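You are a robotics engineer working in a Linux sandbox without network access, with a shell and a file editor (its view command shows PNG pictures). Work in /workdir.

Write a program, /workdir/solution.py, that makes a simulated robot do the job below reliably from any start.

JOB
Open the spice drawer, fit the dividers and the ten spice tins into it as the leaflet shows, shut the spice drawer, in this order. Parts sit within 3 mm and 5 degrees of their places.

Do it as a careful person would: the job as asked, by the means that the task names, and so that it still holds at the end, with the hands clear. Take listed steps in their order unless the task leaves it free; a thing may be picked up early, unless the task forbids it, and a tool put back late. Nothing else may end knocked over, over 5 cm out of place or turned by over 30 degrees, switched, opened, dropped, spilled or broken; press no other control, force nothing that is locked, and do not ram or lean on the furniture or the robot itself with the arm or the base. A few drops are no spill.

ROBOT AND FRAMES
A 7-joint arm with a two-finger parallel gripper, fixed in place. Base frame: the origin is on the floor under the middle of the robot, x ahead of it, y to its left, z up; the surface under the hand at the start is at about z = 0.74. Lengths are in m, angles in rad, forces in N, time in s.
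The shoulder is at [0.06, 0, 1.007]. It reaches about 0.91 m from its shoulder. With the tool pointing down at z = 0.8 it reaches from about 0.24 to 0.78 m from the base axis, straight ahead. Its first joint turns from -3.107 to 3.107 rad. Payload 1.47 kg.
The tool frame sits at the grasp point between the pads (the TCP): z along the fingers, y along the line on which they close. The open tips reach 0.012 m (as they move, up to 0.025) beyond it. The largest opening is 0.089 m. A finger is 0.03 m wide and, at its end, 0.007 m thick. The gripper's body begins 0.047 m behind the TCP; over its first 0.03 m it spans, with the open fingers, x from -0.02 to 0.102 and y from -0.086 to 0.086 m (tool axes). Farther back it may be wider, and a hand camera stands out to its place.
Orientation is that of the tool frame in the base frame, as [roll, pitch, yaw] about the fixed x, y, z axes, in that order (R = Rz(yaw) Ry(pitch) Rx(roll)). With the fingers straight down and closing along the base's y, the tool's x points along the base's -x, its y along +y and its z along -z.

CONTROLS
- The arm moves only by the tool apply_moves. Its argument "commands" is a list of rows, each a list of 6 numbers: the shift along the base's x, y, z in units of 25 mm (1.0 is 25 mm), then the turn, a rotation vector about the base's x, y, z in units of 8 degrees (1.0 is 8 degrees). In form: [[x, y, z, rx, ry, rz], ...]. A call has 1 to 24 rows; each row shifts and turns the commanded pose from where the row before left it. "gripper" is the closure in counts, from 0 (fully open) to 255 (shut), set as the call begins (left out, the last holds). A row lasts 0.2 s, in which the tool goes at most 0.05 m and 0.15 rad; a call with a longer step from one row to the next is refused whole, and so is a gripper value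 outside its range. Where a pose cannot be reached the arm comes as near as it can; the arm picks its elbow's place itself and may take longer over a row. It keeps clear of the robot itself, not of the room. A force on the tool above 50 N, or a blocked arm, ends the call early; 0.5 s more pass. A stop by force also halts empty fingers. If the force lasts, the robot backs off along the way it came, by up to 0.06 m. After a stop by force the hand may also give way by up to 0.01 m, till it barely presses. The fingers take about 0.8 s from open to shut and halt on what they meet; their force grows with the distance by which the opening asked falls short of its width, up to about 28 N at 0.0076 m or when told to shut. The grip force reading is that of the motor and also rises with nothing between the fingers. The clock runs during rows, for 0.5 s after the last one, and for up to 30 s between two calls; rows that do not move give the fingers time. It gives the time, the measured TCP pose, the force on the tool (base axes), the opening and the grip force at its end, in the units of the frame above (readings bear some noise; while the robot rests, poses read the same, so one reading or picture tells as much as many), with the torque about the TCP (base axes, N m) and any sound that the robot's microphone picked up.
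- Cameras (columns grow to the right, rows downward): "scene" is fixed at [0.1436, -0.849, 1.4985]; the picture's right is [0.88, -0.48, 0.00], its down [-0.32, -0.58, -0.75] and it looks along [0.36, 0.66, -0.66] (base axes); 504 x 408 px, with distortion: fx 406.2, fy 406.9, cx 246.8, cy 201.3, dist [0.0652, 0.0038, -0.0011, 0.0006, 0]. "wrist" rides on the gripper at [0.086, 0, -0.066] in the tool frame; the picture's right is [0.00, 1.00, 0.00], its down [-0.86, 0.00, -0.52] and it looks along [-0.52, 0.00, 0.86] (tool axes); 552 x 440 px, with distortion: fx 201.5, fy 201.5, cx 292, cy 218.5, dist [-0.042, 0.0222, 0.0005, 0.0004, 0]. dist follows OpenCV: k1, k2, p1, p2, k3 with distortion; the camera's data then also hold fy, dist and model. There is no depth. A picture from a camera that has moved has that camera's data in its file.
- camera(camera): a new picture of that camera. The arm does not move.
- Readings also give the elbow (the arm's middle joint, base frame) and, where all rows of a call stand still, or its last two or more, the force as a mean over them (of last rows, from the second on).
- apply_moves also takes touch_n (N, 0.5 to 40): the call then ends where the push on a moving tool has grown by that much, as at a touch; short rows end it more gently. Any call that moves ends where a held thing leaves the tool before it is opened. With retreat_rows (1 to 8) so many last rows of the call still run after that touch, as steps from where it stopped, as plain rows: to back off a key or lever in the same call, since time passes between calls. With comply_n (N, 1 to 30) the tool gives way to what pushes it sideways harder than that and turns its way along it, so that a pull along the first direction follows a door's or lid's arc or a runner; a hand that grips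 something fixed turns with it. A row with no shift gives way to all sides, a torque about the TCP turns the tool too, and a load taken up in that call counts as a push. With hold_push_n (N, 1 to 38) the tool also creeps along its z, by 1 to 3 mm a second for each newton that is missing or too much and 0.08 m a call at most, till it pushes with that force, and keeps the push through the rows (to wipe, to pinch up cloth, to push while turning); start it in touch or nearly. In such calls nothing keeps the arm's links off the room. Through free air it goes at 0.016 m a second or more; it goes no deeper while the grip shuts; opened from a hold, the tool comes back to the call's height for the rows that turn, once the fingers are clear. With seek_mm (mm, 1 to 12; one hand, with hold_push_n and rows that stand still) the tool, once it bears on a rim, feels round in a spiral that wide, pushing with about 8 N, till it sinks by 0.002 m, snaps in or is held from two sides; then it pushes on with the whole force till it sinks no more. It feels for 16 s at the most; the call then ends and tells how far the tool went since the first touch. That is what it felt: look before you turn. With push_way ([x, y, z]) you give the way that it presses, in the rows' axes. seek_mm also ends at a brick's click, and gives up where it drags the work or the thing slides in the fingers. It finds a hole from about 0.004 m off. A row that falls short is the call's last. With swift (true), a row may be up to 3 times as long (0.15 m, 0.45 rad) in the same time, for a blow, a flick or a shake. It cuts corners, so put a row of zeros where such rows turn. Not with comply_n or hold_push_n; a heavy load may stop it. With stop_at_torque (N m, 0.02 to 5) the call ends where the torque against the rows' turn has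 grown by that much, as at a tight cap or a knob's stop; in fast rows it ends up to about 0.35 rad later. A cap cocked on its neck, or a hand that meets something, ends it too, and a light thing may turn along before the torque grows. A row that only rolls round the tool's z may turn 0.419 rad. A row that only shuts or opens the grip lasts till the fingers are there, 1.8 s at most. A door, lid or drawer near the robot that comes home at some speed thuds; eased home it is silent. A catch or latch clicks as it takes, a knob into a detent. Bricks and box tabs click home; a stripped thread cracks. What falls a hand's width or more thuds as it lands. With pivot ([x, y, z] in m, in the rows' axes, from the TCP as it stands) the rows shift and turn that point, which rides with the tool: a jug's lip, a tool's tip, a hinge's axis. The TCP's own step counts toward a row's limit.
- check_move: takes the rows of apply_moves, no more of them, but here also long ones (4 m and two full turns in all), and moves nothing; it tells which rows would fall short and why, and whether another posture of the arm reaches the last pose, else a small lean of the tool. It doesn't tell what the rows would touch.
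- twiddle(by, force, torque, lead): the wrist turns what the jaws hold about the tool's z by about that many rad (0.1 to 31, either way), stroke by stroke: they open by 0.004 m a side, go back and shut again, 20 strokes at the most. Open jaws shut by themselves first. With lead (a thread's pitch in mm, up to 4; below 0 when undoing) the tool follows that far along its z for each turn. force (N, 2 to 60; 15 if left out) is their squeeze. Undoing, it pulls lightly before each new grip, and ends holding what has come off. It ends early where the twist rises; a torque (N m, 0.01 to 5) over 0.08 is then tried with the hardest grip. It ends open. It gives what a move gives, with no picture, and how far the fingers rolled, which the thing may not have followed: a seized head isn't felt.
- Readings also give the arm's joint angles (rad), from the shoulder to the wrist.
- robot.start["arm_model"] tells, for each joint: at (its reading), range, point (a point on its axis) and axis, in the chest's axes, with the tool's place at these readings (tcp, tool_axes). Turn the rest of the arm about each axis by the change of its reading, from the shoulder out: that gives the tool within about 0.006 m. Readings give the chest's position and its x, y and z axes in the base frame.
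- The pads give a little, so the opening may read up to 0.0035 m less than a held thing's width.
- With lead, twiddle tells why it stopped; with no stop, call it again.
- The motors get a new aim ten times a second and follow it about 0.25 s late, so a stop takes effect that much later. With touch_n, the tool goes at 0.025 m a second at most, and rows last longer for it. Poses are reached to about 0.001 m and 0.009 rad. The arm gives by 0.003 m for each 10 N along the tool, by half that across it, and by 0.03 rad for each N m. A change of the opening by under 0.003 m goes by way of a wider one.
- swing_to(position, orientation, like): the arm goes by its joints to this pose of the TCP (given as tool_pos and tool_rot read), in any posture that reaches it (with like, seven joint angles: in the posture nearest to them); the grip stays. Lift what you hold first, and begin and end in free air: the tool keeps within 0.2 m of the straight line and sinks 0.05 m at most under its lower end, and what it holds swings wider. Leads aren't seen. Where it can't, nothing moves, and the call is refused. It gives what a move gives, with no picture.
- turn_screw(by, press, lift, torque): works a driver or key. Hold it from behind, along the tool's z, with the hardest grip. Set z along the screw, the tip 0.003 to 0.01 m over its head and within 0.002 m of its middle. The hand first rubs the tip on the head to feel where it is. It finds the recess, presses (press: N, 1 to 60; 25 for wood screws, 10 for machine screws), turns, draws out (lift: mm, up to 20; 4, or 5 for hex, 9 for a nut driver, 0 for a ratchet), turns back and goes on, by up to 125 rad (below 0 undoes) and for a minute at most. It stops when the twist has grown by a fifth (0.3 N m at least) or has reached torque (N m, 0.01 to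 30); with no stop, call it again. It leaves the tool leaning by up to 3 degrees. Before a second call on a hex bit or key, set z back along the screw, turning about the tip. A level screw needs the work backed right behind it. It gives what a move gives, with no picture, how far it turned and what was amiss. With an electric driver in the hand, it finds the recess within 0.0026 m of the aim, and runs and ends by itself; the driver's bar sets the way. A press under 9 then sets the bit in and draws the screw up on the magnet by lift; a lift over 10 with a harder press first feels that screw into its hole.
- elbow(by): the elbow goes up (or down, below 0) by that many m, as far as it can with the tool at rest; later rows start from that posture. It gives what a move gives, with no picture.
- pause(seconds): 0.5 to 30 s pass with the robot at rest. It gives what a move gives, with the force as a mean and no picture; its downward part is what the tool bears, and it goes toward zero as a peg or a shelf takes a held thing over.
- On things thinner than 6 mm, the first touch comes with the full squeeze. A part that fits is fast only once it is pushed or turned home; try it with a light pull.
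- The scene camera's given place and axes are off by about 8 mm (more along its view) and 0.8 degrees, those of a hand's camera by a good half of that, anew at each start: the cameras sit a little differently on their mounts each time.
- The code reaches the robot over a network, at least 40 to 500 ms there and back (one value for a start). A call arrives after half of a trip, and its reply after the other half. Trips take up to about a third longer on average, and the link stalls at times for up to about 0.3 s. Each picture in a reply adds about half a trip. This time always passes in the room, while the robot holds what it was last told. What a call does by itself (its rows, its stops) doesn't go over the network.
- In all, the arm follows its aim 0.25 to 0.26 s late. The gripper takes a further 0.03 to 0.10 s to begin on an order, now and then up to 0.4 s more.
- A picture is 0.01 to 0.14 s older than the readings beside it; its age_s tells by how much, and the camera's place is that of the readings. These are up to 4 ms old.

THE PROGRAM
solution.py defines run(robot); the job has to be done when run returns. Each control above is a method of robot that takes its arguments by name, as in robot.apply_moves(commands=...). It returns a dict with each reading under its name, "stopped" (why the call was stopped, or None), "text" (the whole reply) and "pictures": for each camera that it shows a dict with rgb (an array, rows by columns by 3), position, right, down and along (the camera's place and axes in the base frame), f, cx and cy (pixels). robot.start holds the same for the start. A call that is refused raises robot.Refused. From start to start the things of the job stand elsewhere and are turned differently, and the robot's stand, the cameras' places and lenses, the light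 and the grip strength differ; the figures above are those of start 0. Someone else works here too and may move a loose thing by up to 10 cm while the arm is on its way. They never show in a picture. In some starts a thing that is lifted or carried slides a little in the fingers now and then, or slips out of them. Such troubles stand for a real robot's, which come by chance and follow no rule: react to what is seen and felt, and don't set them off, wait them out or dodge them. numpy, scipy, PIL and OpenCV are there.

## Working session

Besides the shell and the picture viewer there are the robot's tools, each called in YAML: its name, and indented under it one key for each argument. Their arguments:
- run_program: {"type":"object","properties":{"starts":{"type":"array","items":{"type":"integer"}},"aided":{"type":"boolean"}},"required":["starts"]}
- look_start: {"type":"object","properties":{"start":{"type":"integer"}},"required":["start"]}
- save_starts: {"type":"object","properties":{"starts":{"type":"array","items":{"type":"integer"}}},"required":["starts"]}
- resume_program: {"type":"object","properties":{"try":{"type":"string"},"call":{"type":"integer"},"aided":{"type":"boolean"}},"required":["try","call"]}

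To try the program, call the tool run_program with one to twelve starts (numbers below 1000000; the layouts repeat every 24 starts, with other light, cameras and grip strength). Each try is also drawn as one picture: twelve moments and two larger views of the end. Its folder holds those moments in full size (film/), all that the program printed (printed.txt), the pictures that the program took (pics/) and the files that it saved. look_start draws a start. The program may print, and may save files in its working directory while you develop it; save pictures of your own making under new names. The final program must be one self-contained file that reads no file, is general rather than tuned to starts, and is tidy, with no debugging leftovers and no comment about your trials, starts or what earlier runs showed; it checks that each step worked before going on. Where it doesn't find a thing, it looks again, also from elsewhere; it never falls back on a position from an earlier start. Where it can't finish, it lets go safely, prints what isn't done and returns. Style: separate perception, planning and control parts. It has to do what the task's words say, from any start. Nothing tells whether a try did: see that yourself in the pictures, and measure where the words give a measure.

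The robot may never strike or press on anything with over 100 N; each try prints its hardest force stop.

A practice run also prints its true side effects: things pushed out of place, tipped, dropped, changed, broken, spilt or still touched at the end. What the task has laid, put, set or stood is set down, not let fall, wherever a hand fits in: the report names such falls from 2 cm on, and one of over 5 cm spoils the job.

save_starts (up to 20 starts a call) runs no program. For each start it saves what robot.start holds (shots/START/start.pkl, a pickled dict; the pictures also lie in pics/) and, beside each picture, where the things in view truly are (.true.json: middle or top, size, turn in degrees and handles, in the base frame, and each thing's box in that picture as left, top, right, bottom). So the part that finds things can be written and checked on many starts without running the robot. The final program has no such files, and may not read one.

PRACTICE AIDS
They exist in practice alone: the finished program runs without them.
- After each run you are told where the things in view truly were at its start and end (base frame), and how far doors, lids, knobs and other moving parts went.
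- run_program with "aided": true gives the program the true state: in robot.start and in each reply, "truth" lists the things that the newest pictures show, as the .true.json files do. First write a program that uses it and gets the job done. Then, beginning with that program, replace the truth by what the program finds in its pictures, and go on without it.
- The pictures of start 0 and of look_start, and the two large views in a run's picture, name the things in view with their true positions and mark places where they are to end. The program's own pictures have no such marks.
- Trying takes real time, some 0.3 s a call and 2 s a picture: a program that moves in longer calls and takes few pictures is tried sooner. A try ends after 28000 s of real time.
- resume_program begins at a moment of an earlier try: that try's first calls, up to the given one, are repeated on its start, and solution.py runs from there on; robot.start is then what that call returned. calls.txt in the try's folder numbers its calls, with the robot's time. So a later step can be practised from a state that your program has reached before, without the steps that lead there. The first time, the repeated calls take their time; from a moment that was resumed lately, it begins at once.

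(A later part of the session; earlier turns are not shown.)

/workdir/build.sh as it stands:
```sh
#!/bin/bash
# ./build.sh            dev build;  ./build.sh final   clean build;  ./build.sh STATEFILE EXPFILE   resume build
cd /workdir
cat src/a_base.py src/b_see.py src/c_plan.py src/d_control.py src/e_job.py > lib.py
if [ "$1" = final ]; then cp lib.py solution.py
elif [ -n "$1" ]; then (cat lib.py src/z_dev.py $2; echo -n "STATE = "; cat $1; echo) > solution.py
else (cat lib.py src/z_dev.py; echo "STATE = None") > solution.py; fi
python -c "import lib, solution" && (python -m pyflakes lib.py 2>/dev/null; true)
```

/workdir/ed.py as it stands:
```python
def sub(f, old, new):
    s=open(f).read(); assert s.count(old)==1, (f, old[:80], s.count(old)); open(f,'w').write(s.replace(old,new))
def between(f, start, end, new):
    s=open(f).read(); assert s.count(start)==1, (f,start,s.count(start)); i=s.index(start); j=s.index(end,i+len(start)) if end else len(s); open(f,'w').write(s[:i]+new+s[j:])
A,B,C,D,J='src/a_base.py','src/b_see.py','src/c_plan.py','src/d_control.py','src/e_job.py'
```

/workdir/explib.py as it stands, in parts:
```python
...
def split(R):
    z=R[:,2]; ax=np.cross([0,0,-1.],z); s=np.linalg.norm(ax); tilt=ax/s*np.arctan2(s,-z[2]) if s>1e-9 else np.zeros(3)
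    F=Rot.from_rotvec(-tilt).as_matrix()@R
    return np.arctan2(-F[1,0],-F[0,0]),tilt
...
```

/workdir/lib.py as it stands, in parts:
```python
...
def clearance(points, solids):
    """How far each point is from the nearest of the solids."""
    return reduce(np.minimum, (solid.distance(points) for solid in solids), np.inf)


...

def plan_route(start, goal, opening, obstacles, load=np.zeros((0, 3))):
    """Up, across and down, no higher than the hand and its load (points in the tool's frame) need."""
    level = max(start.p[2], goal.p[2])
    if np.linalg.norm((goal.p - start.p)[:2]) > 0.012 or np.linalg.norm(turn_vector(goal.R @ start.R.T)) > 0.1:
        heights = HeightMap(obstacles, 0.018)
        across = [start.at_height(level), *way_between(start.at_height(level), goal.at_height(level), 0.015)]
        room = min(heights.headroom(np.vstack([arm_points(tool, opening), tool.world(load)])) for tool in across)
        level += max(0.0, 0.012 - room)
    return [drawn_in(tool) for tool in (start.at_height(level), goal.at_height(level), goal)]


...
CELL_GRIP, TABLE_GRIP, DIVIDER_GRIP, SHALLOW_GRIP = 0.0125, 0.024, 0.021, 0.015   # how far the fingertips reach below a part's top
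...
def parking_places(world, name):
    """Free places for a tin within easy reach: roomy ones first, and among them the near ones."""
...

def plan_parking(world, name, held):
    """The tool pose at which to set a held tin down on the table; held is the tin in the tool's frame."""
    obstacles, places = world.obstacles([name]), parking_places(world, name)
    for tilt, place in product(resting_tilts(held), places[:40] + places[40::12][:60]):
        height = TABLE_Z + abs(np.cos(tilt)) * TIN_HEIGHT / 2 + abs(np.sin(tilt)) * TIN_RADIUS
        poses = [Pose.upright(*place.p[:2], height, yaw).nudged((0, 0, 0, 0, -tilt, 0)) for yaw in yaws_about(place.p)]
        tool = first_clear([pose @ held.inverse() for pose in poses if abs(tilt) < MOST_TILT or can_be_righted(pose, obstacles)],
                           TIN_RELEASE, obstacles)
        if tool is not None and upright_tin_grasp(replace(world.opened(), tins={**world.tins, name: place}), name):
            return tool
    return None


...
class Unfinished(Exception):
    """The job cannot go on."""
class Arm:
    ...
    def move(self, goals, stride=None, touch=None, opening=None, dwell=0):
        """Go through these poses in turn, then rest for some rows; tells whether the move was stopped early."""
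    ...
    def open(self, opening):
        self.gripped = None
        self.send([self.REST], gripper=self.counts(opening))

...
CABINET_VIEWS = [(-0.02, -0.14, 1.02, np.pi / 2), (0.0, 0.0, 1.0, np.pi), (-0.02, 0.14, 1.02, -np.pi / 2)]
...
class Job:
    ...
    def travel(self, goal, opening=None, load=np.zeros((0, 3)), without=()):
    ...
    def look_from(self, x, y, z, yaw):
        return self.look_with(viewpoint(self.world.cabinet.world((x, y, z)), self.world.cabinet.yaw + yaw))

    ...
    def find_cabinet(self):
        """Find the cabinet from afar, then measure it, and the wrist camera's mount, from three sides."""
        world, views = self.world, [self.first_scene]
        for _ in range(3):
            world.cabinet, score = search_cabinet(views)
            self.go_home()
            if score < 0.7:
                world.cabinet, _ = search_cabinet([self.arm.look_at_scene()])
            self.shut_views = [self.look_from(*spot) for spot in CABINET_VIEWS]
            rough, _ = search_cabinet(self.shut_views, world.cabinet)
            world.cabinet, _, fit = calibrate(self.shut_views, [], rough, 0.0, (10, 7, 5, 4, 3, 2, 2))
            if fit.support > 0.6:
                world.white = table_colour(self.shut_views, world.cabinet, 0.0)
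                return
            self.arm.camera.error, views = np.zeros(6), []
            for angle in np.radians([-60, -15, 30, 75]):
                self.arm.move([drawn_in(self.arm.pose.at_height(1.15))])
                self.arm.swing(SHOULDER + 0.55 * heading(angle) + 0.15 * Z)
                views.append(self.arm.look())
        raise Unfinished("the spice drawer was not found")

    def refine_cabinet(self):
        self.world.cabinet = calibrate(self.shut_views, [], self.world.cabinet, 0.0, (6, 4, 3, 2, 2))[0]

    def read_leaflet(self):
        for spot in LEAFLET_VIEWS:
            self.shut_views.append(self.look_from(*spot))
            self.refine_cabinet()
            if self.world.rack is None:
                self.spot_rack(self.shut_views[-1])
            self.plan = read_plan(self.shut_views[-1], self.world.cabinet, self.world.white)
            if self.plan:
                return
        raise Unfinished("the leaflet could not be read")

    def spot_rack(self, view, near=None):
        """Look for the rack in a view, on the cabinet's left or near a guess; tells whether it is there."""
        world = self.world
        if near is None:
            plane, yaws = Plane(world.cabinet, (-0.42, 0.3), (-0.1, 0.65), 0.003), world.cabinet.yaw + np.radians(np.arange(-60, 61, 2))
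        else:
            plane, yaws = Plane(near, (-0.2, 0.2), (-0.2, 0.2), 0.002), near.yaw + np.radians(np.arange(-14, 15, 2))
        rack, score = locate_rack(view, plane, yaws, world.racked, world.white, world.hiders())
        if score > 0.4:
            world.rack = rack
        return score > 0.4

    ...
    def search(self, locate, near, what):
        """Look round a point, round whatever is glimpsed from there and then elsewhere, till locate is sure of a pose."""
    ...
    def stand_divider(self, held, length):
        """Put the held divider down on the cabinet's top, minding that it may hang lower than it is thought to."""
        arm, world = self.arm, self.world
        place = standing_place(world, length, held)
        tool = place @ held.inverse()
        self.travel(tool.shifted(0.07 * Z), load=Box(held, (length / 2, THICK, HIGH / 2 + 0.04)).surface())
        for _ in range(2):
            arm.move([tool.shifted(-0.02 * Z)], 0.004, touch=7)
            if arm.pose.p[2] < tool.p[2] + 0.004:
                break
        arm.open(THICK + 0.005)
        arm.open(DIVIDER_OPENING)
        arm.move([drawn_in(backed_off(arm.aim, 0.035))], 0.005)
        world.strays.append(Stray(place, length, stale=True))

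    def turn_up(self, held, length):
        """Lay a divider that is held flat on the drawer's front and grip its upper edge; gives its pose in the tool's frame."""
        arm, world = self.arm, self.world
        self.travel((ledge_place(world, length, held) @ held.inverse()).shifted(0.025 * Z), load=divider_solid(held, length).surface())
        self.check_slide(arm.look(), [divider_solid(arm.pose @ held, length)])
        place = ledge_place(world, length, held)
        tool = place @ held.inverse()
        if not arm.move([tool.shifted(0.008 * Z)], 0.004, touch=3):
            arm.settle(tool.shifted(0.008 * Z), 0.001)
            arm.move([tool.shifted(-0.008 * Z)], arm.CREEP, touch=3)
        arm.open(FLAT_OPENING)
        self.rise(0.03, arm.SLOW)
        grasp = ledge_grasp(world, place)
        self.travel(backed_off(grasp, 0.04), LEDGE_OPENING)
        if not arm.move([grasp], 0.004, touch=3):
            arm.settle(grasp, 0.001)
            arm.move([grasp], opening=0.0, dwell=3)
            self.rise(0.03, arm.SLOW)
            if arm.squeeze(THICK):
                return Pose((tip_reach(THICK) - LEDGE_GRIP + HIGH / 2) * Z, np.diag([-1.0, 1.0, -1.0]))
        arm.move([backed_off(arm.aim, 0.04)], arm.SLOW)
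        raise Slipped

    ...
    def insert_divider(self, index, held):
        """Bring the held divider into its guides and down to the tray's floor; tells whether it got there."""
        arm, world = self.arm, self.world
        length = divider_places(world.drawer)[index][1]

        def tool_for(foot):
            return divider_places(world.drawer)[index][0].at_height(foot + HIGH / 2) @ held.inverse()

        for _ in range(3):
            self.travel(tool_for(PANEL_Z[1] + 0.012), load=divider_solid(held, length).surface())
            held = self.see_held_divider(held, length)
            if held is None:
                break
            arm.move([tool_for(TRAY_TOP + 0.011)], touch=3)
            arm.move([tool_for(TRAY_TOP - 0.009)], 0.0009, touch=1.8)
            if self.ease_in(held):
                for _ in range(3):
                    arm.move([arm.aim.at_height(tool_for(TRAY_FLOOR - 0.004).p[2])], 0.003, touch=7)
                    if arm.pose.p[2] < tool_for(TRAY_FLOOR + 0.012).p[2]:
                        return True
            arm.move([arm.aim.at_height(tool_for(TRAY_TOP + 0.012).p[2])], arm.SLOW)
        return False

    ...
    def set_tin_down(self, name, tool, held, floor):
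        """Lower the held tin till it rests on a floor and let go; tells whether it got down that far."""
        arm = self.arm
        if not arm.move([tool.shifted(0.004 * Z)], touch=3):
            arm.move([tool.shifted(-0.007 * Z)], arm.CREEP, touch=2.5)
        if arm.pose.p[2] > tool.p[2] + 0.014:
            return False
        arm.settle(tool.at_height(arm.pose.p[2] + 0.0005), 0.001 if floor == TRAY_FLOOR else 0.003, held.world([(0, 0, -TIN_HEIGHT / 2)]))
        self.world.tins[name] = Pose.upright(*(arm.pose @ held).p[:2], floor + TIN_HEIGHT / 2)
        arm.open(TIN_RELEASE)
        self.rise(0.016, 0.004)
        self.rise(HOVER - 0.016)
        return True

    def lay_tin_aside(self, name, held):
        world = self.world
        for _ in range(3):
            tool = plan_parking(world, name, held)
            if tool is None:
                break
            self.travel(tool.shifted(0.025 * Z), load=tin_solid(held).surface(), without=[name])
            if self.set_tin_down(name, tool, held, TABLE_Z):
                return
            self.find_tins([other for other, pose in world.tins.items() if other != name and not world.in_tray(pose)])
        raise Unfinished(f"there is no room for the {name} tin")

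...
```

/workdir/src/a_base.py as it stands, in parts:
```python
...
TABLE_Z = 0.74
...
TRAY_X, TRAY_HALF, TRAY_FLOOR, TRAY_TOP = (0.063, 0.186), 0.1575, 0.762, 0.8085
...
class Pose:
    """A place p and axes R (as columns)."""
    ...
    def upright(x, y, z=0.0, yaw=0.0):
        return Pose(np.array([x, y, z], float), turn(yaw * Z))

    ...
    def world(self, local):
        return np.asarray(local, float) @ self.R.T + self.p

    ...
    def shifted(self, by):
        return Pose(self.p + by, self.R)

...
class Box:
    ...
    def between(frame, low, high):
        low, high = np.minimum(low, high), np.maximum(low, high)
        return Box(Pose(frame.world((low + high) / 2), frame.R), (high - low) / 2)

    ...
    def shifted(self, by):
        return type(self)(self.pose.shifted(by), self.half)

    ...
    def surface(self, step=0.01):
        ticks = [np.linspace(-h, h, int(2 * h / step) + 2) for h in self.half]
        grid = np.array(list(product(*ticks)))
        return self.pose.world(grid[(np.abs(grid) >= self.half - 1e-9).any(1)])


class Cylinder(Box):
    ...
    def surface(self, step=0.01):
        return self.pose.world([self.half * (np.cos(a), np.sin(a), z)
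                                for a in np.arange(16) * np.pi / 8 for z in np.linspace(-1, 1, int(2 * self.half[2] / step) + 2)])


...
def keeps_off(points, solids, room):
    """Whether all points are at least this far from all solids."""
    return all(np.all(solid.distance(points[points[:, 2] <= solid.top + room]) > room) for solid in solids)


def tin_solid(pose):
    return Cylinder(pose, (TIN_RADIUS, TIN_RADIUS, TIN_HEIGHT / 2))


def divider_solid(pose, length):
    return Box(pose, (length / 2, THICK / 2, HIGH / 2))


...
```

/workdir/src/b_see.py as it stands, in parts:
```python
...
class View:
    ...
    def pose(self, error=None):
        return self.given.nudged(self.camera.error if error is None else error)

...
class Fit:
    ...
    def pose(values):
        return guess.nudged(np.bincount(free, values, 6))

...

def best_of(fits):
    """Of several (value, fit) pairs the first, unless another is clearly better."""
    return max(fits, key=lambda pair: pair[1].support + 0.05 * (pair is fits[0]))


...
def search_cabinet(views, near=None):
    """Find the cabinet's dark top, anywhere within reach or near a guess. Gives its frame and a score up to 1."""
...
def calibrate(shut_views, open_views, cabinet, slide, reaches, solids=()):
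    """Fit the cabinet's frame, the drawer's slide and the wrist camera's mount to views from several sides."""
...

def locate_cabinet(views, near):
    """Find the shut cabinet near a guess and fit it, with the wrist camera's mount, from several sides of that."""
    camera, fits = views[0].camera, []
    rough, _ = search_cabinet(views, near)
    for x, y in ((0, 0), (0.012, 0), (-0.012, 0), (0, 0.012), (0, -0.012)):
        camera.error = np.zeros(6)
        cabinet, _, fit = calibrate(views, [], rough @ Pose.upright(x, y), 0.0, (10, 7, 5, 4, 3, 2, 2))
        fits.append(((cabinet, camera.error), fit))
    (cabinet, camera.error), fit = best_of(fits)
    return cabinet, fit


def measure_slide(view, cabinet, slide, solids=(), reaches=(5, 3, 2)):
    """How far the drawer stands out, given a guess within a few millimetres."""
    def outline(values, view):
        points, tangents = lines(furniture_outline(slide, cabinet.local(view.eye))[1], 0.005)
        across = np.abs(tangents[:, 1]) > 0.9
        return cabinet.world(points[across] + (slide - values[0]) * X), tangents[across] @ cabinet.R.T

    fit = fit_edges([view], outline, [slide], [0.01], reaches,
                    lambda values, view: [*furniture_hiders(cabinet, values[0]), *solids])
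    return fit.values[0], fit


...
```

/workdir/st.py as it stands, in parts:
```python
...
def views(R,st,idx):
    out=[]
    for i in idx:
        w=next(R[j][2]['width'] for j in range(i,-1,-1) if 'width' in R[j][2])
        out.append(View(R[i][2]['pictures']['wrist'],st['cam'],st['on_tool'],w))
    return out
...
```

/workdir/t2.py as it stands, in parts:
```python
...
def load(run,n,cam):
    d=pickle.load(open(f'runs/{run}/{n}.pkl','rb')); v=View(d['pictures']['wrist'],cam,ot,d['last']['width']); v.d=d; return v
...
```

```bash
cd /workdir && grep -n "" runs/017_start140/dev.txt | awk -F'#' '{print}' | sed -n '/#15[0-9] /,/#20[0-9] /p' | cut -c1-215 | head -70
```

```text
262:        #150 t293 to [476.7  61.8 862.5] err [0.6 1.  1.1] [0.1 0.  0. ] F[-0.62, -0.14, 2.62] T[0.02, 0.09, 0.0] w5.8 q3 -0.12 q7 0.14 short divider in tool [29.8 -0.  38.5] tilt 3 
263:        #151 t294 to [477.1  61.8 862.1] err [0.5 1.  1. ] [ 0.1 -0.2  0.1] F[1.51, -0.22, 1.38] T[0.02, -0.06, 0.02] w5.8 q3 -0.12 q7 0.14 short divider in tool [30.4 -0.  39.1] tilt 3 
264:        #152 t295 to [477.6  62.  860.9] err [0.2 0.8 2. ] [ 0.1 -0.1  0.1] F[1.09, -0.21, 2.07] T[0.01, -0.01, 0.0] w5.8 q3 -0.12 q7 0.14 short divider in tool [30.2 -0.  38.9] tilt 3 
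265:        #153 t296 to [478.4  62.3 860.8] err [-0.3 -0.   0.1] [ 0.1 -0.3  0.1] F[1.88, -0.3, 0.99] T[-0.03, -0.11, 0.01] w5.8 q3 -0.12 q7 0.14 short divider in tool [29.8 -0.5 39. ] tilt 3 
266:        #154 t298 to [478.7  62.3 859.3] err [-0.5  0.3  0.2] [ 0.1 -0.1  0.1] F[0.66, -0.29, -0.2] T[-0.03, -0.08, -0.03] w5.8 q3 -0.12 q7 0.14 short divider in tool [29.8 -0.2 39.5] tilt 3 
267:        #155 t299 to [478.8  62.2 857.8] err [-0.7  0.4 -0.8] [ 0.1 -0.1  0.1] F[0.47, 0.03, -0.47] T[0.01, -0.02, -0.05] w5.8 q3 -0.12 q7 0.14 short divider in tool [29.9 -0.2 39. ] tilt 3 
268:        #156 t300 to [478.7  62.3 856.1] err [-0.6 -0.   0.1] [ 0.1 -0.   0.1] F[0.08, -0.02, -0.71] T[-0.02, 0.01, -0.04] w5.8 q3 -0.12 q7 0.14 short divider in tool [29.9 -0.5 39.2] tilt 3 
269:        #157 t301 to [478.7  62.3 854.6] err [-0.4  0.1  0.2] [ 0.1 -0.   0.1] F[-0.12, 0.09, -0.1] T[-0.01, 0.0, 0.01] w5.8 q3 -0.12 q7 0.14 short divider in tool [29.7 -0.4 38.8] tilt 3 
270:        #158 t302 to [478.6  62.4 853.2] err [-0.2 -0.1 -0.6] [ 0.1 -0.   0.1] F[0.2, 0.18, -0.28] T[-0.02, 0.03, -0.01] w5.8 q3 -0.12 q7 0.14 short divider in tool [29.6 -0.5 38.6] tilt 3 
271:        #159 t304 to [478.6  62.4 851.6] err [-0.4  0.   0.1] [ 0.1 -0.   0.1] F[0.19, 0.23, -0.31] T[0.03, 0.01, 0.0] w5.8 q3 -0.12 q7 0.14 short divider in tool [29.8 -0.4 38.7] tilt 3 
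272:        #160 t305 to [478.6  62.4 850.1] err [-0.4  0.1 -0.5] [ 0.1 -0.   0.1] F[-0.24, 0.39, -0.32] T[-0.01, -0.01, 0.04] w5.8 q3 -0.12 q7 0.14 short divider in tool [29.8  0.7 38.6] tilt 3 
273:        #161 t306 to [478.5  62.5 848.5] err [-0.4 -0.2  0.1] [ 0.1 -0.   0.1] F[0.24, -0.21, -0.05] T[0.0, 0.0, 0.0] w5.8 q3 -0.12 q7 0.14 short divider in tool [29.9  0.5 38.6] tilt 3 
274:        #162 t307 to [478.5  62.5 847. ] err [ 0.2 -0.8 -0.7] [0.1 0.  0.1] F[-1.06, 0.2, -0.28] T[-0.01, 0.07, 0.02] w5.8 q3 -0.12 q7 0.13 short divider in tool [30.3 -0.1 39.3] tilt 3 
275:        #163 t308 to [478.4  62.3 845.4] err [ 0.3 -0.4  0.1] [ 0. -0. -0.] F[-1.19, -0.08, 0.24] T[0.02, 0.01, 0.02] w5.8 q3 -0.12 q7 0.13 short divider in tool [30.3  0.1 39.5] tilt 3 
276:        #164 t310 to [478.2  62.3 843.9] err [ 0.2 -0.6 -0.5] [ 0. -0. -0.] F[-0.43, -0.01, -0.18] T[0.0, -0.03, 0.03] w5.8 q3 -0.12 q7 0.13 short divider in tool [30.6 -0.1 39.4] tilt 3 
277:      < ease_in True
278:      #165 t312 to [478.2  62.2 802. ] err [ 0.5 -0.4 17. ] [ 0.  -0.2  0. ] F[0.0, -0.9, 1.2] T[-0.04, -0.14, 0.0] w5.8 q3 -0.12 q7 0.13 short divider in tool [31.2 -0.  37.1] tilt 0 STOP row 10: the force on t
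279:      #166 t313 to [478.3  62.1 802. ] err [ 0.2 -0.2 17. ] [ 0.  -0.2  0. ] F[-0.8, 0.0, 0.8] T[-0.03, -0.16, 0.0] w5.8 q3 -0.12 q7 0.13 short divider in tool [30.4  0.1 37.1] tilt 0 STOP row 3: the force on th
280:      #167 t315 to [478.3  62.1 802. ] err [ 0.3 -0.2 17. ] [ 0.  -0.2  0. ] F[0.4, -0.2, 1.1] T[-0.03, -0.13, 0.0] w5.8 q3 -0.12 q7 0.13 short divider in tool [31.3  0.1 37.1] tilt 0 STOP row 3: the force on th
281:      #168 t316 to [478.3  62.1 864.5] err [-0.8 -0.4 -0.3] [0.  0.  0.1] F[0.0, -0.2, -0.5] T[-0.05, 0.01, -0.02] w5.8 q3 -0.12 q7 0.14 short divider in tool [31.5 -0.1 37.2] tilt 1 
282:      #169 t317 to [476.6  61.9 894. ] err [-0.6  1.2 -0.9] [-0.2  0.1 -0.3] F[0.9, 0.3, -0.1] T[-0.02, -0.01, 0.02] w5.8 q3 -0.11 q7 0.17 short divider in tool [31.1 -0.2 37. ] tilt 1 
283:      > see_held_divider P[30.8  0.  23.9]y-180.0 0.1210 #169
284:        = fit_held moved [ 0.8 -0.3  0. ] [ 0. -0.  0.] sup 0.47 err[-1.6 -0.9 13.1] (0.0s)
285:        = locate_drawer 172.79 from 172.94 true [0.1721] (1.9s)
286:      < see_held_divider P[30.8  0.  23.9]y-180.0
287:      #171 t321 to [476.7  61.9 863.5] err [0.6 0.2 0. ] [-0.2  0.1 -0.4] F[0.7, -1.2, 0.2] T[-0.01, -0.01, -0.01] w5.8 q3 -0.11 q7 0.16 short divider in tool [30.8 -0.3 37.4] tilt 0 
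288:      #172 t323 to [476.7  61.9 843.5] err [ 0.3 -0.1 19.6] [-0.1 -0.1 -0.3] F[0.2, -0.2, -0.8] T[0.02, 0.02, -0.01] w5.8 q3 -0.11 q7 0.16 short divider in tool [31.1 -0.5 37. ] tilt 1 STOP row 3: the force on t
289:      > ease_in P[30.8  0.  23.9]y-180.0 #172
290:        #173 t324 to [476.8  61.9 862.4] err [-0.3  0.5  0.8] [-0.1 -0.  -0.3] F[0.41, -0.09, -0.42] T[0.0, 0.01, -0.02] w5.8 q3 -0.11 q7 0.16 short divider in tool [31.6  0.1 37.1] tilt 1 
291:        #174 t325 to [476.8  62.  861.1] err [-0.1  0.1 -0.3] [-0.1 -0.  -0.3] F[0.21, -0.17, -0.62] T[-0.01, -0.03, -0.02] w5.8 q3 -0.11 q7 0.16 short divider in tool [31.4 -0.2 36.7] tilt 0 
292:        #175 t326 to [476.9  62.  859.5] err [-0.1  0.1  0.4] [-0.1 -0.  -0.2] F[0.38, 0.23, -0.01] T[-0.01, -0.01, -0.01] w5.8 q3 -0.11 q7 0.16 short divider in tool [31.3 -0.2 36.8] tilt 0 
293:        #176 t327 to [476.9  62.  858.1] err [-0.2  0.3 -0.5] [-0.1 -0.  -0.2] F[0.07, -0.04, -0.15] T[0.03, -0.02, -0.02] w5.8 q3 -0.11 q7 0.16 short divider in tool [31.4  0.  36.5] tilt 0 
294:        #177 t328 to [476.9  62.1 856.5] err [-0.3 -0.3 -0.4] [-0.1 -0.1 -0.1] F[0.28, 0.03, -0.06] T[0.01, -0.03, 0.02] w5.8 q3 -0.11 q7 0.15 short divider in tool [31.4 -0.5 37.1] tilt 0 
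295:        #178 t330 to [476.9  62.  855. ] err [ 0.5 -0.5 -0.1] [0.1 0.  0. ] F[-0.03, 0.84, -0.16] T[0.06, 0.08, 0.11] w5.8 q3 -0.11 q7 0.15 short divider in tool [30.7 -0.6 36.8] tilt 1 
296:        #179 t331 to [477.5  62.1 853.6] err [ 0.2 -0.3  0.1] [-0.1 -0.1 -0.1] F[-0.05, 0.74, 0.29] T[0.04, 0.0, 0.04] w5.8 q3 -0.11 q7 0.15 short divider in tool [31.3 -0.4 36.7] tilt 1 
297:        #180 t332 to [477.5  62.3 852.1] err [ 0.3 -0.5  0.1] [-0.  -0.1 -0.1] F[0.28, 0.47, 0.08] T[0.03, 0.05, 0.01] w5.8 q3 -0.11 q7 0.15 short divider in tool [31.2 -0.4 37.2] tilt 1 
298:        #181 t333 to [478.1  62.3 850.7] err [-0.1 -0.7 -0.1] [0.1 0.  0. ] F[-0.85, 0.29, 0.21] T[0.03, 0.0, 0.04] w5.8 q3 -0.11 q7 0.15 short divider in tool [31.1 -0.5 37.5] tilt 1 
299:        #182 t334 to [477.9  62.3 849.2] err [0.2 0.1 0.2] [-0.   0.2 -0. ] F[-1.06, -0.56, -0.22] T[0.02, 0.08, -0.02] w5.8 q3 -0.11 q7 0.15 short divider in tool [31.1  0.2 37.2] tilt 1 
300:        #183 t336 to [477.7  62.2 847.7] err [0.4 0.3 0.6] [-0.  0.  0.] F[0.03, -0.3, 0.19] T[0.0, 0.01, -0.01] w5.8 q3 -0.11 q7 0.15 short divider in tool [31.   0.3 37.2] tilt 0 
301:        #184 t337 to [477.8  62.1 846.3] err [ 0.3 -0.2  0.2] [-0.  0.  0.] F[0.18, -0.02, -0.25] T[-0.02, 0.02, -0.04] w5.8 q3 -0.11 q7 0.15 short divider in tool [31.  -0.3 37.4] tilt 0 
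302:        #185 t338 to [477.8  62.1 844.8] err [ 0.4 -0.1  0.3] [-0.  0.  0.] F[-0.47, -0.2, 0.0] T[0.02, -0.01, 0.03] w5.8 q3 -0.11 q7 0.15 short divider in tool [30.9 -0.2 37. ] tilt 0 
303:        #186 t339 to [477.8  62.1 843.3] err [ 0.1 -0.2 -0.6] [-0.  0.  0.] F[-0.11, -0.01, -0.39] T[0.01, 0.02, 0.02] w5.8 q3 -0.11 q7 0.15 short divider in tool [31.2 -0.3 36.6] tilt 0 
304:      < ease_in True
305:      #187 t342 to [477.8  62.  802. ] err [ 0.3 -0.1 17. ] [-0.  -0.1  0. ] F[-0.5, -1.0, 0.5] T[-0.04, -0.12, 0.01] w5.8 q3 -0.11 q7 0.14 short divider in tool [30.9 -0.3 37. ] tilt 0 STOP row 11: the force on
306:      #188 t343 to [477.8  62.  802. ] err [ 0.7  0.2 17. ] [ 0.1 -0.1  0. ] F[0.4, 0.6, 0.1] T[0.0, -0.09, 0.02] w5.8 q3 -0.11 q7 0.14 short divider in tool [31.5  0.1 37. ] tilt 0 STOP row 3: the force on the 
307:      #189 t345 to [477.9  62.1 802. ] err [-0.2  0.  17. ] [-0.  -0.1  0. ] F[-1.0, 0.0, 0.7] T[0.0, -0.1, 0.03] w5.8 q3 -0.11 q7 0.14 short divider in tool [31.3 -0.1 37. ] tilt 0 STOP row 3: the force on the 
308:      #190 t346 to [477.9  62.1 864.5] err [-0.4  0.   1.1] [-0.  0.  0.] F[-0.2, 0.5, -0.4] T[0.0, 0.01, 0.01] w5.8 q3 -0.10 q7 0.15 short divider in tool [30.6 -0.1 36.5] tilt 1 
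309:      #191 t347 to [476.7  61.9 894. ] err [-1.3 -0.3 -0.3] [-0.1 -0.   0.3] F[-0.2, -0.3, -0.5] T[0.0, 0.01, -0.02] w5.8 q3 -0.10 q7 0.15 short divider in tool [30.7 -0.3 36.6] tilt 1 
310:      > see_held_divider P[30.8  0.  23.9]y-180.0 0.1210 #191
311:        = fit_held moved [ 0.7 -0.6  0. ] [-0. -0. -0.] sup 0.47 err[-1.1 -0.3 12.8] (0.0s)
312:        = locate_drawer 173.61 from 172.79 true [0.1731] (1.8s)
313:      < see_held_divider P[30.8  0.  23.9]y-180.0
314:      #193 t351 to [475.9  61.9 863.5] err [ 0.4 -0.  -0.1] [-0.1 -0.   0.3] F[0.0, -0.8, -0.6] T[0.03, 0.02, 0.0] w5.8 q3 -0.10 q7 0.14 short divider in tool [30.8 -0.  37.3] tilt 1 
315:      #194 t356 to [475.9  61.9 843.5] err [ 0.3  0.3 -0.9] [-0.1 -0.1  0.2] F[1.0, -0.4, -0.2] T[-0.04, 0.0, -0.04] w5.8 q3 -0.10 q7 0.14 short divider in tool [30.9  0.2 36.5] tilt 0 
316:      > ease_in P[30.8  0.  23.9]y-180.0 #194
317:        #195 t358 to [476.   62.  842.6] err [ 0.4  0.2 -0.8] [-0.1 -0.1  0.2] F[0.64, -0.16, 0.34] T[-0.02, -0.03, -0.06] w5.8 q3 -0.10 q7 0.14 short divider in tool [30.7  0.2 36.7] tilt 0 
318:      < ease_in True
319:      #196 t360 to [476.1  62.  802. ] err [ 0.8  0.3 16.8] [-0.1 -0.   0.3] F[0.7, 0.1, 1.3] T[-0.02, -0.06, 0.01] w5.8 q3 -0.10 q7 0.14 short divider in tool [31.2  0.4 36.7] tilt 0 STOP row 11: the force on t
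320:      #197 t362 to [476.2  62.1 802. ] err [ 0.7  0.2 16.8] [-0.1 -0.   0.2] F[-0.1, 0.7, 0.3] T[-0.03, -0.07, -0.03] w5.8 q3 -0.10 q7 0.13 short divider in tool [31.2  0.4 36.7] tilt 0 STOP row 3: the force on 
321:      #198 t363 to [476.3  62.1 802. ] err [ 0.5  0.1 16.8] [-0.1 -0.   0.2] F[0.1, -0.3, 0.9] T[0.02, -0.06, -0.03] w5.8 q3 -0.10 q7 0.13 short divider in tool [31.3  0.3 36.7] tilt 0 STOP row 3: the force on t
322:      #199 t364 to [476.4  62.1 864.5] err [-0.4 -1.   0.4] [-0.1  0.   0.2] F[-0.4, -0.7, -0.2] T[-0.05, -0.01, -0.02] w5.8 q3 -0.10 q7 0.14 short divider in tool [31.1  0.2 36.8] tilt 1 
323:    < insert_divider False
324:    > stand_divider P[30.8  0.  23.9]y-180.0 0.1210 #199
325:      #200 t368 to [620.9  31.6 968. ] err [ 1.1  0.7 -1.2] [ 0.1 -0.1 -0.2] F[-0.07, -0.18, -0.06] T[-0.01, 0.01, 0.0] w5.8 q3 -0.17 q7 1.59 short divider in tool [31.5 -0.  36.6] tilt 1 
```

```bash
cd /workdir && cat > moved.py <<'EOF'
import pickle,sys,numpy as np,re
np.set_printoptions(suppress=True,precision=0)
for d in sys.argv[1:]:
    last={};n=-1;L=open(d+'dev.txt').read().split('\n'); path=[]
    with open(d+'rec.pkl','rb') as f:
        while True:
            try: a,k,r=pickle.load(f)
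            except EOFError: break
            n+=1
            if 'tool_pos' in r: tp=np.array(r['tool_pos']); path.append((n,tp))
            for t in r.get('truth',[]):
                c=np.array(t['centre']); nm=t['name']
                if 'tin' not in nm and 'rack' not in nm and 'leaflet' not in nm: continue
                if nm in last:
                    n0,c0=last[nm]
                    near=min(np.linalg.norm(p-c0) for m,p in path if m>=n0-1)
                    if np.linalg.norm(c-c0)>0.008 and near>0.06 and abs(c0[2]-c[2])<0.003 and c0[2]<0.775:
                        ctx=[l.strip() for l in L if re.search(r'> (take_tin|take_racked|drag_rack|slide_dr).* #(\d+)$',l) and int(l.split('#')[-1])<=n][-1:]
                        print(d[5:-1],nm,f'#{n0}-{n}',(c-c0)[:2]*1e3,'tool dist',round(np.linalg.norm(tp-c0)*1e3),ctx)
                last[nm]=(n,c)
EOF
python moved.py runs/017*/ runs/012*/ runs/014*/
```

```text
017_start135 salt tin #39-40 [-55.  14.] tool dist 89 ['> take_tin salt . #39']
017_start140 curry tin #480-481 [-64.  62.] tool dist 69 ['> take_tin curry . #478']
012_start24 curry tin #26-27 [41. 66.] tool dist 86 ['> take_tin curry . #26']
012_start39 salt tin #41-42 [ 51. -28.] tool dist 62 ['> take_tin salt . #39']
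014_start11 pepper tin #444-445 [1. 8.] tool dist 159 ['> take_tin turmeric . #437']
014_start11 turmeric tin #445-446 [ 7. -8.] tool dist 152 ['> take_tin turmeric . #437']
014_start11 mint tin #571-572 [23. -1.] tool dist 928 ['> take_tin mint . #563']
014_start18 cinnamon tin #70-71 [-72.  66.] tool dist 142 ['> take_tin turmeric . #70']
014_start22 curry tin #18-19 [ 2. 37.] tool dist 91 ['> take_tin curry . #17']
014_start22 curry tin #19-20 [ 3. 45.] tool dist 89 ['> take_tin curry . #17']
```

```bash
cd /workdir && cat > e2.py <<'EOF'
from ed import *
between(B,'def locate_cabinet(views, near):','def measure_slide(','''def fit_cabinet(views, guess):
    """Calibrate on the shut cabinet from a guess and from four starts round it, as an edge is easily taken for its neighbour."""
    camera, fits = views[0].camera, []
    for x, y in ((0, 0), (0.012, 0), (-0.012, 0), (0, 0.012), (0, -0.012)):
        cabinet, _, fit = calibrate(views, [], guess @ Pose.upright(x, y), 0.0, (10, 7, 5, 4, 3, 2, 2))
        fits.append(((cabinet, camera.error), fit))
        camera.error = np.zeros(6)
    (cabinet, camera.error), fit = best_of(fits, 0.015)
    return cabinet, fit


''')
sub(B,'''def best_of(fits):
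    """Of several (value, fit) pairs the first, unless another is clearly better."""
    return max(fits, key=lambda pair: pair[1].support + 0.05 * (pair is fits[0]))''','''def best_of(fits, margin=0.05):
    """Of several (value, fit) pairs the first, unless another is better by a margin."""
    return max(fits, key=lambda pair: pair[1].support + margin * (pair is fits[0]))''')
between(J,'''            self.shut_views = [self.look_from(*spot) for spot in CABINET_VIEWS]
''','''                world.white =''','''            for _ in range(2):
                guess, self.shut_views = world.cabinet, [self.look_from(*spot) for spot in CABINET_VIEWS]
                world.cabinet, fit = fit_cabinet(self.shut_views, search_cabinet(self.shut_views, guess)[0])
                if np.linalg.norm(world.cabinet.p - guess.p) < 0.025 or fit.support < 0.5:
                    break
            if fit.support > 0.68:
''')
between(J,'''    def refine_cabinet(self):''','''    def read_leaflet''','')
sub(J,'''            self.refine_cabinet()
            if self.world.rack is None:''','''            if self.world.rack is None:''')
sub(J,'''        self.refine_cabinet()
''','''        self.world.cabinet, _ = fit_cabinet(self.shut_views, self.world.cabinet)
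''')
sub(J,'''        if not arm.move([tool.shifted(0.004 * Z)], touch=3):
            arm.move([tool.shifted(-0.007 * Z)], arm.CREEP, touch=2.5)
        if arm.pose.p[2] > tool.p[2] + 0.014:
            return False
''','''        if not all(arm.move([tool.shifted(0.004 * Z)], touch=3) for _ in range(2)):
            arm.move([tool.shifted(-0.007 * Z)], arm.CREEP, touch=2.5)
        if arm.pose.p[2] > tool.p[2] + (CELL_GRIP + 0.0015 if floor == TRAY_FLOOR else TABLE_GRIP + 0.006):
            return False
''')
sub(J,'''"""Lower the held tin till it rests on a floor and let go; tells whether it got down that far."""''',
 '''"""Lower the held tin, which may have slid down the fingers, till it rests on a floor and let go; tells whether it got that far."""''')
between(J,'''        world = self.world
        for _ in range(3):
            tool = plan_parking(''','''        raise Unfinished(f"there is no room''','''        taken = []
        for _ in range(3):
            tool = plan_parking(self.world, name, held, taken)
            if tool is None:
                break
            self.travel(tool.shifted(0.035 * Z), load=sagging(tin_solid(held)), without=[name])
            if self.set_tin_down(name, tool, held, TABLE_Z):
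                return
            taken.append(tin_solid(tool @ held))
''')
sub(C,'''def plan_parking(world, name, held):
    """The tool pose at which to set a held tin down on the table; held is the tin in the tool's frame."""
    obstacles, places = world.obstacles([name]), parking_places(world, name)
''','''def plan_parking(world, name, held, taken):
    """The tool pose at which to set a held tin down on the table, away from places found taken; held is the tin in the tool's frame."""
    obstacles = world.obstacles([name]) + taken
    places = [place for place in parking_places(world, name) if keeps_off(place.p, taken, 0.05)]
''')
sub(C,'''def plan_route(''','''def sagging(held):
    """Points on a held solid in the tool's frame, both where it was gripped and where it may have slid to."""
    return np.vstack([held.surface(), held.surface() + 0.012 * Z])


def plan_route(''')
sub(J,"load=divider_solid(held, length).surface())\n            held = self.see","load=sagging(divider_solid(held, length)))\n            held = self.see")
sub(J,"tool_for(TRAY_FLOOR + 0.012).p[2]:","tool_for(TRAY_FLOOR + 0.018).p[2]:")
EOF
python e2.py; grep -n -A8 "^def keeps_off\|^def clearance" src/a_base.py; ./build.sh
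```

```text
208:def clearance(points, solids):
209-    """How far each point is from the nearest of the solids."""
210-    return reduce(np.minimum, (solid.distance(points) for solid in solids), np.inf)
211-
212-
213:def keeps_off(points, solids, room):
214-    """Whether all points are at least this far from all solids."""
215-    return all(np.all(solid.distance(points[points[:, 2] <= solid.top + room]) > room) for solid in solids)
216-
217-
218-def tin_solid(pose):
219-    return Cylinder(pose, (TIN_RADIUS, TIN_RADIUS, TIN_HEIGHT / 2))
220-
221-
```

```bash
cd /workdir && python - <<'EOF'
from ed import *
sub(C,"if keeps_off(place.p, taken, 0.05)]","if clearance(place.p, taken) > 0.05]")
EOF
./build.sh; cp -r src src_018
```

```text
(no output)
```

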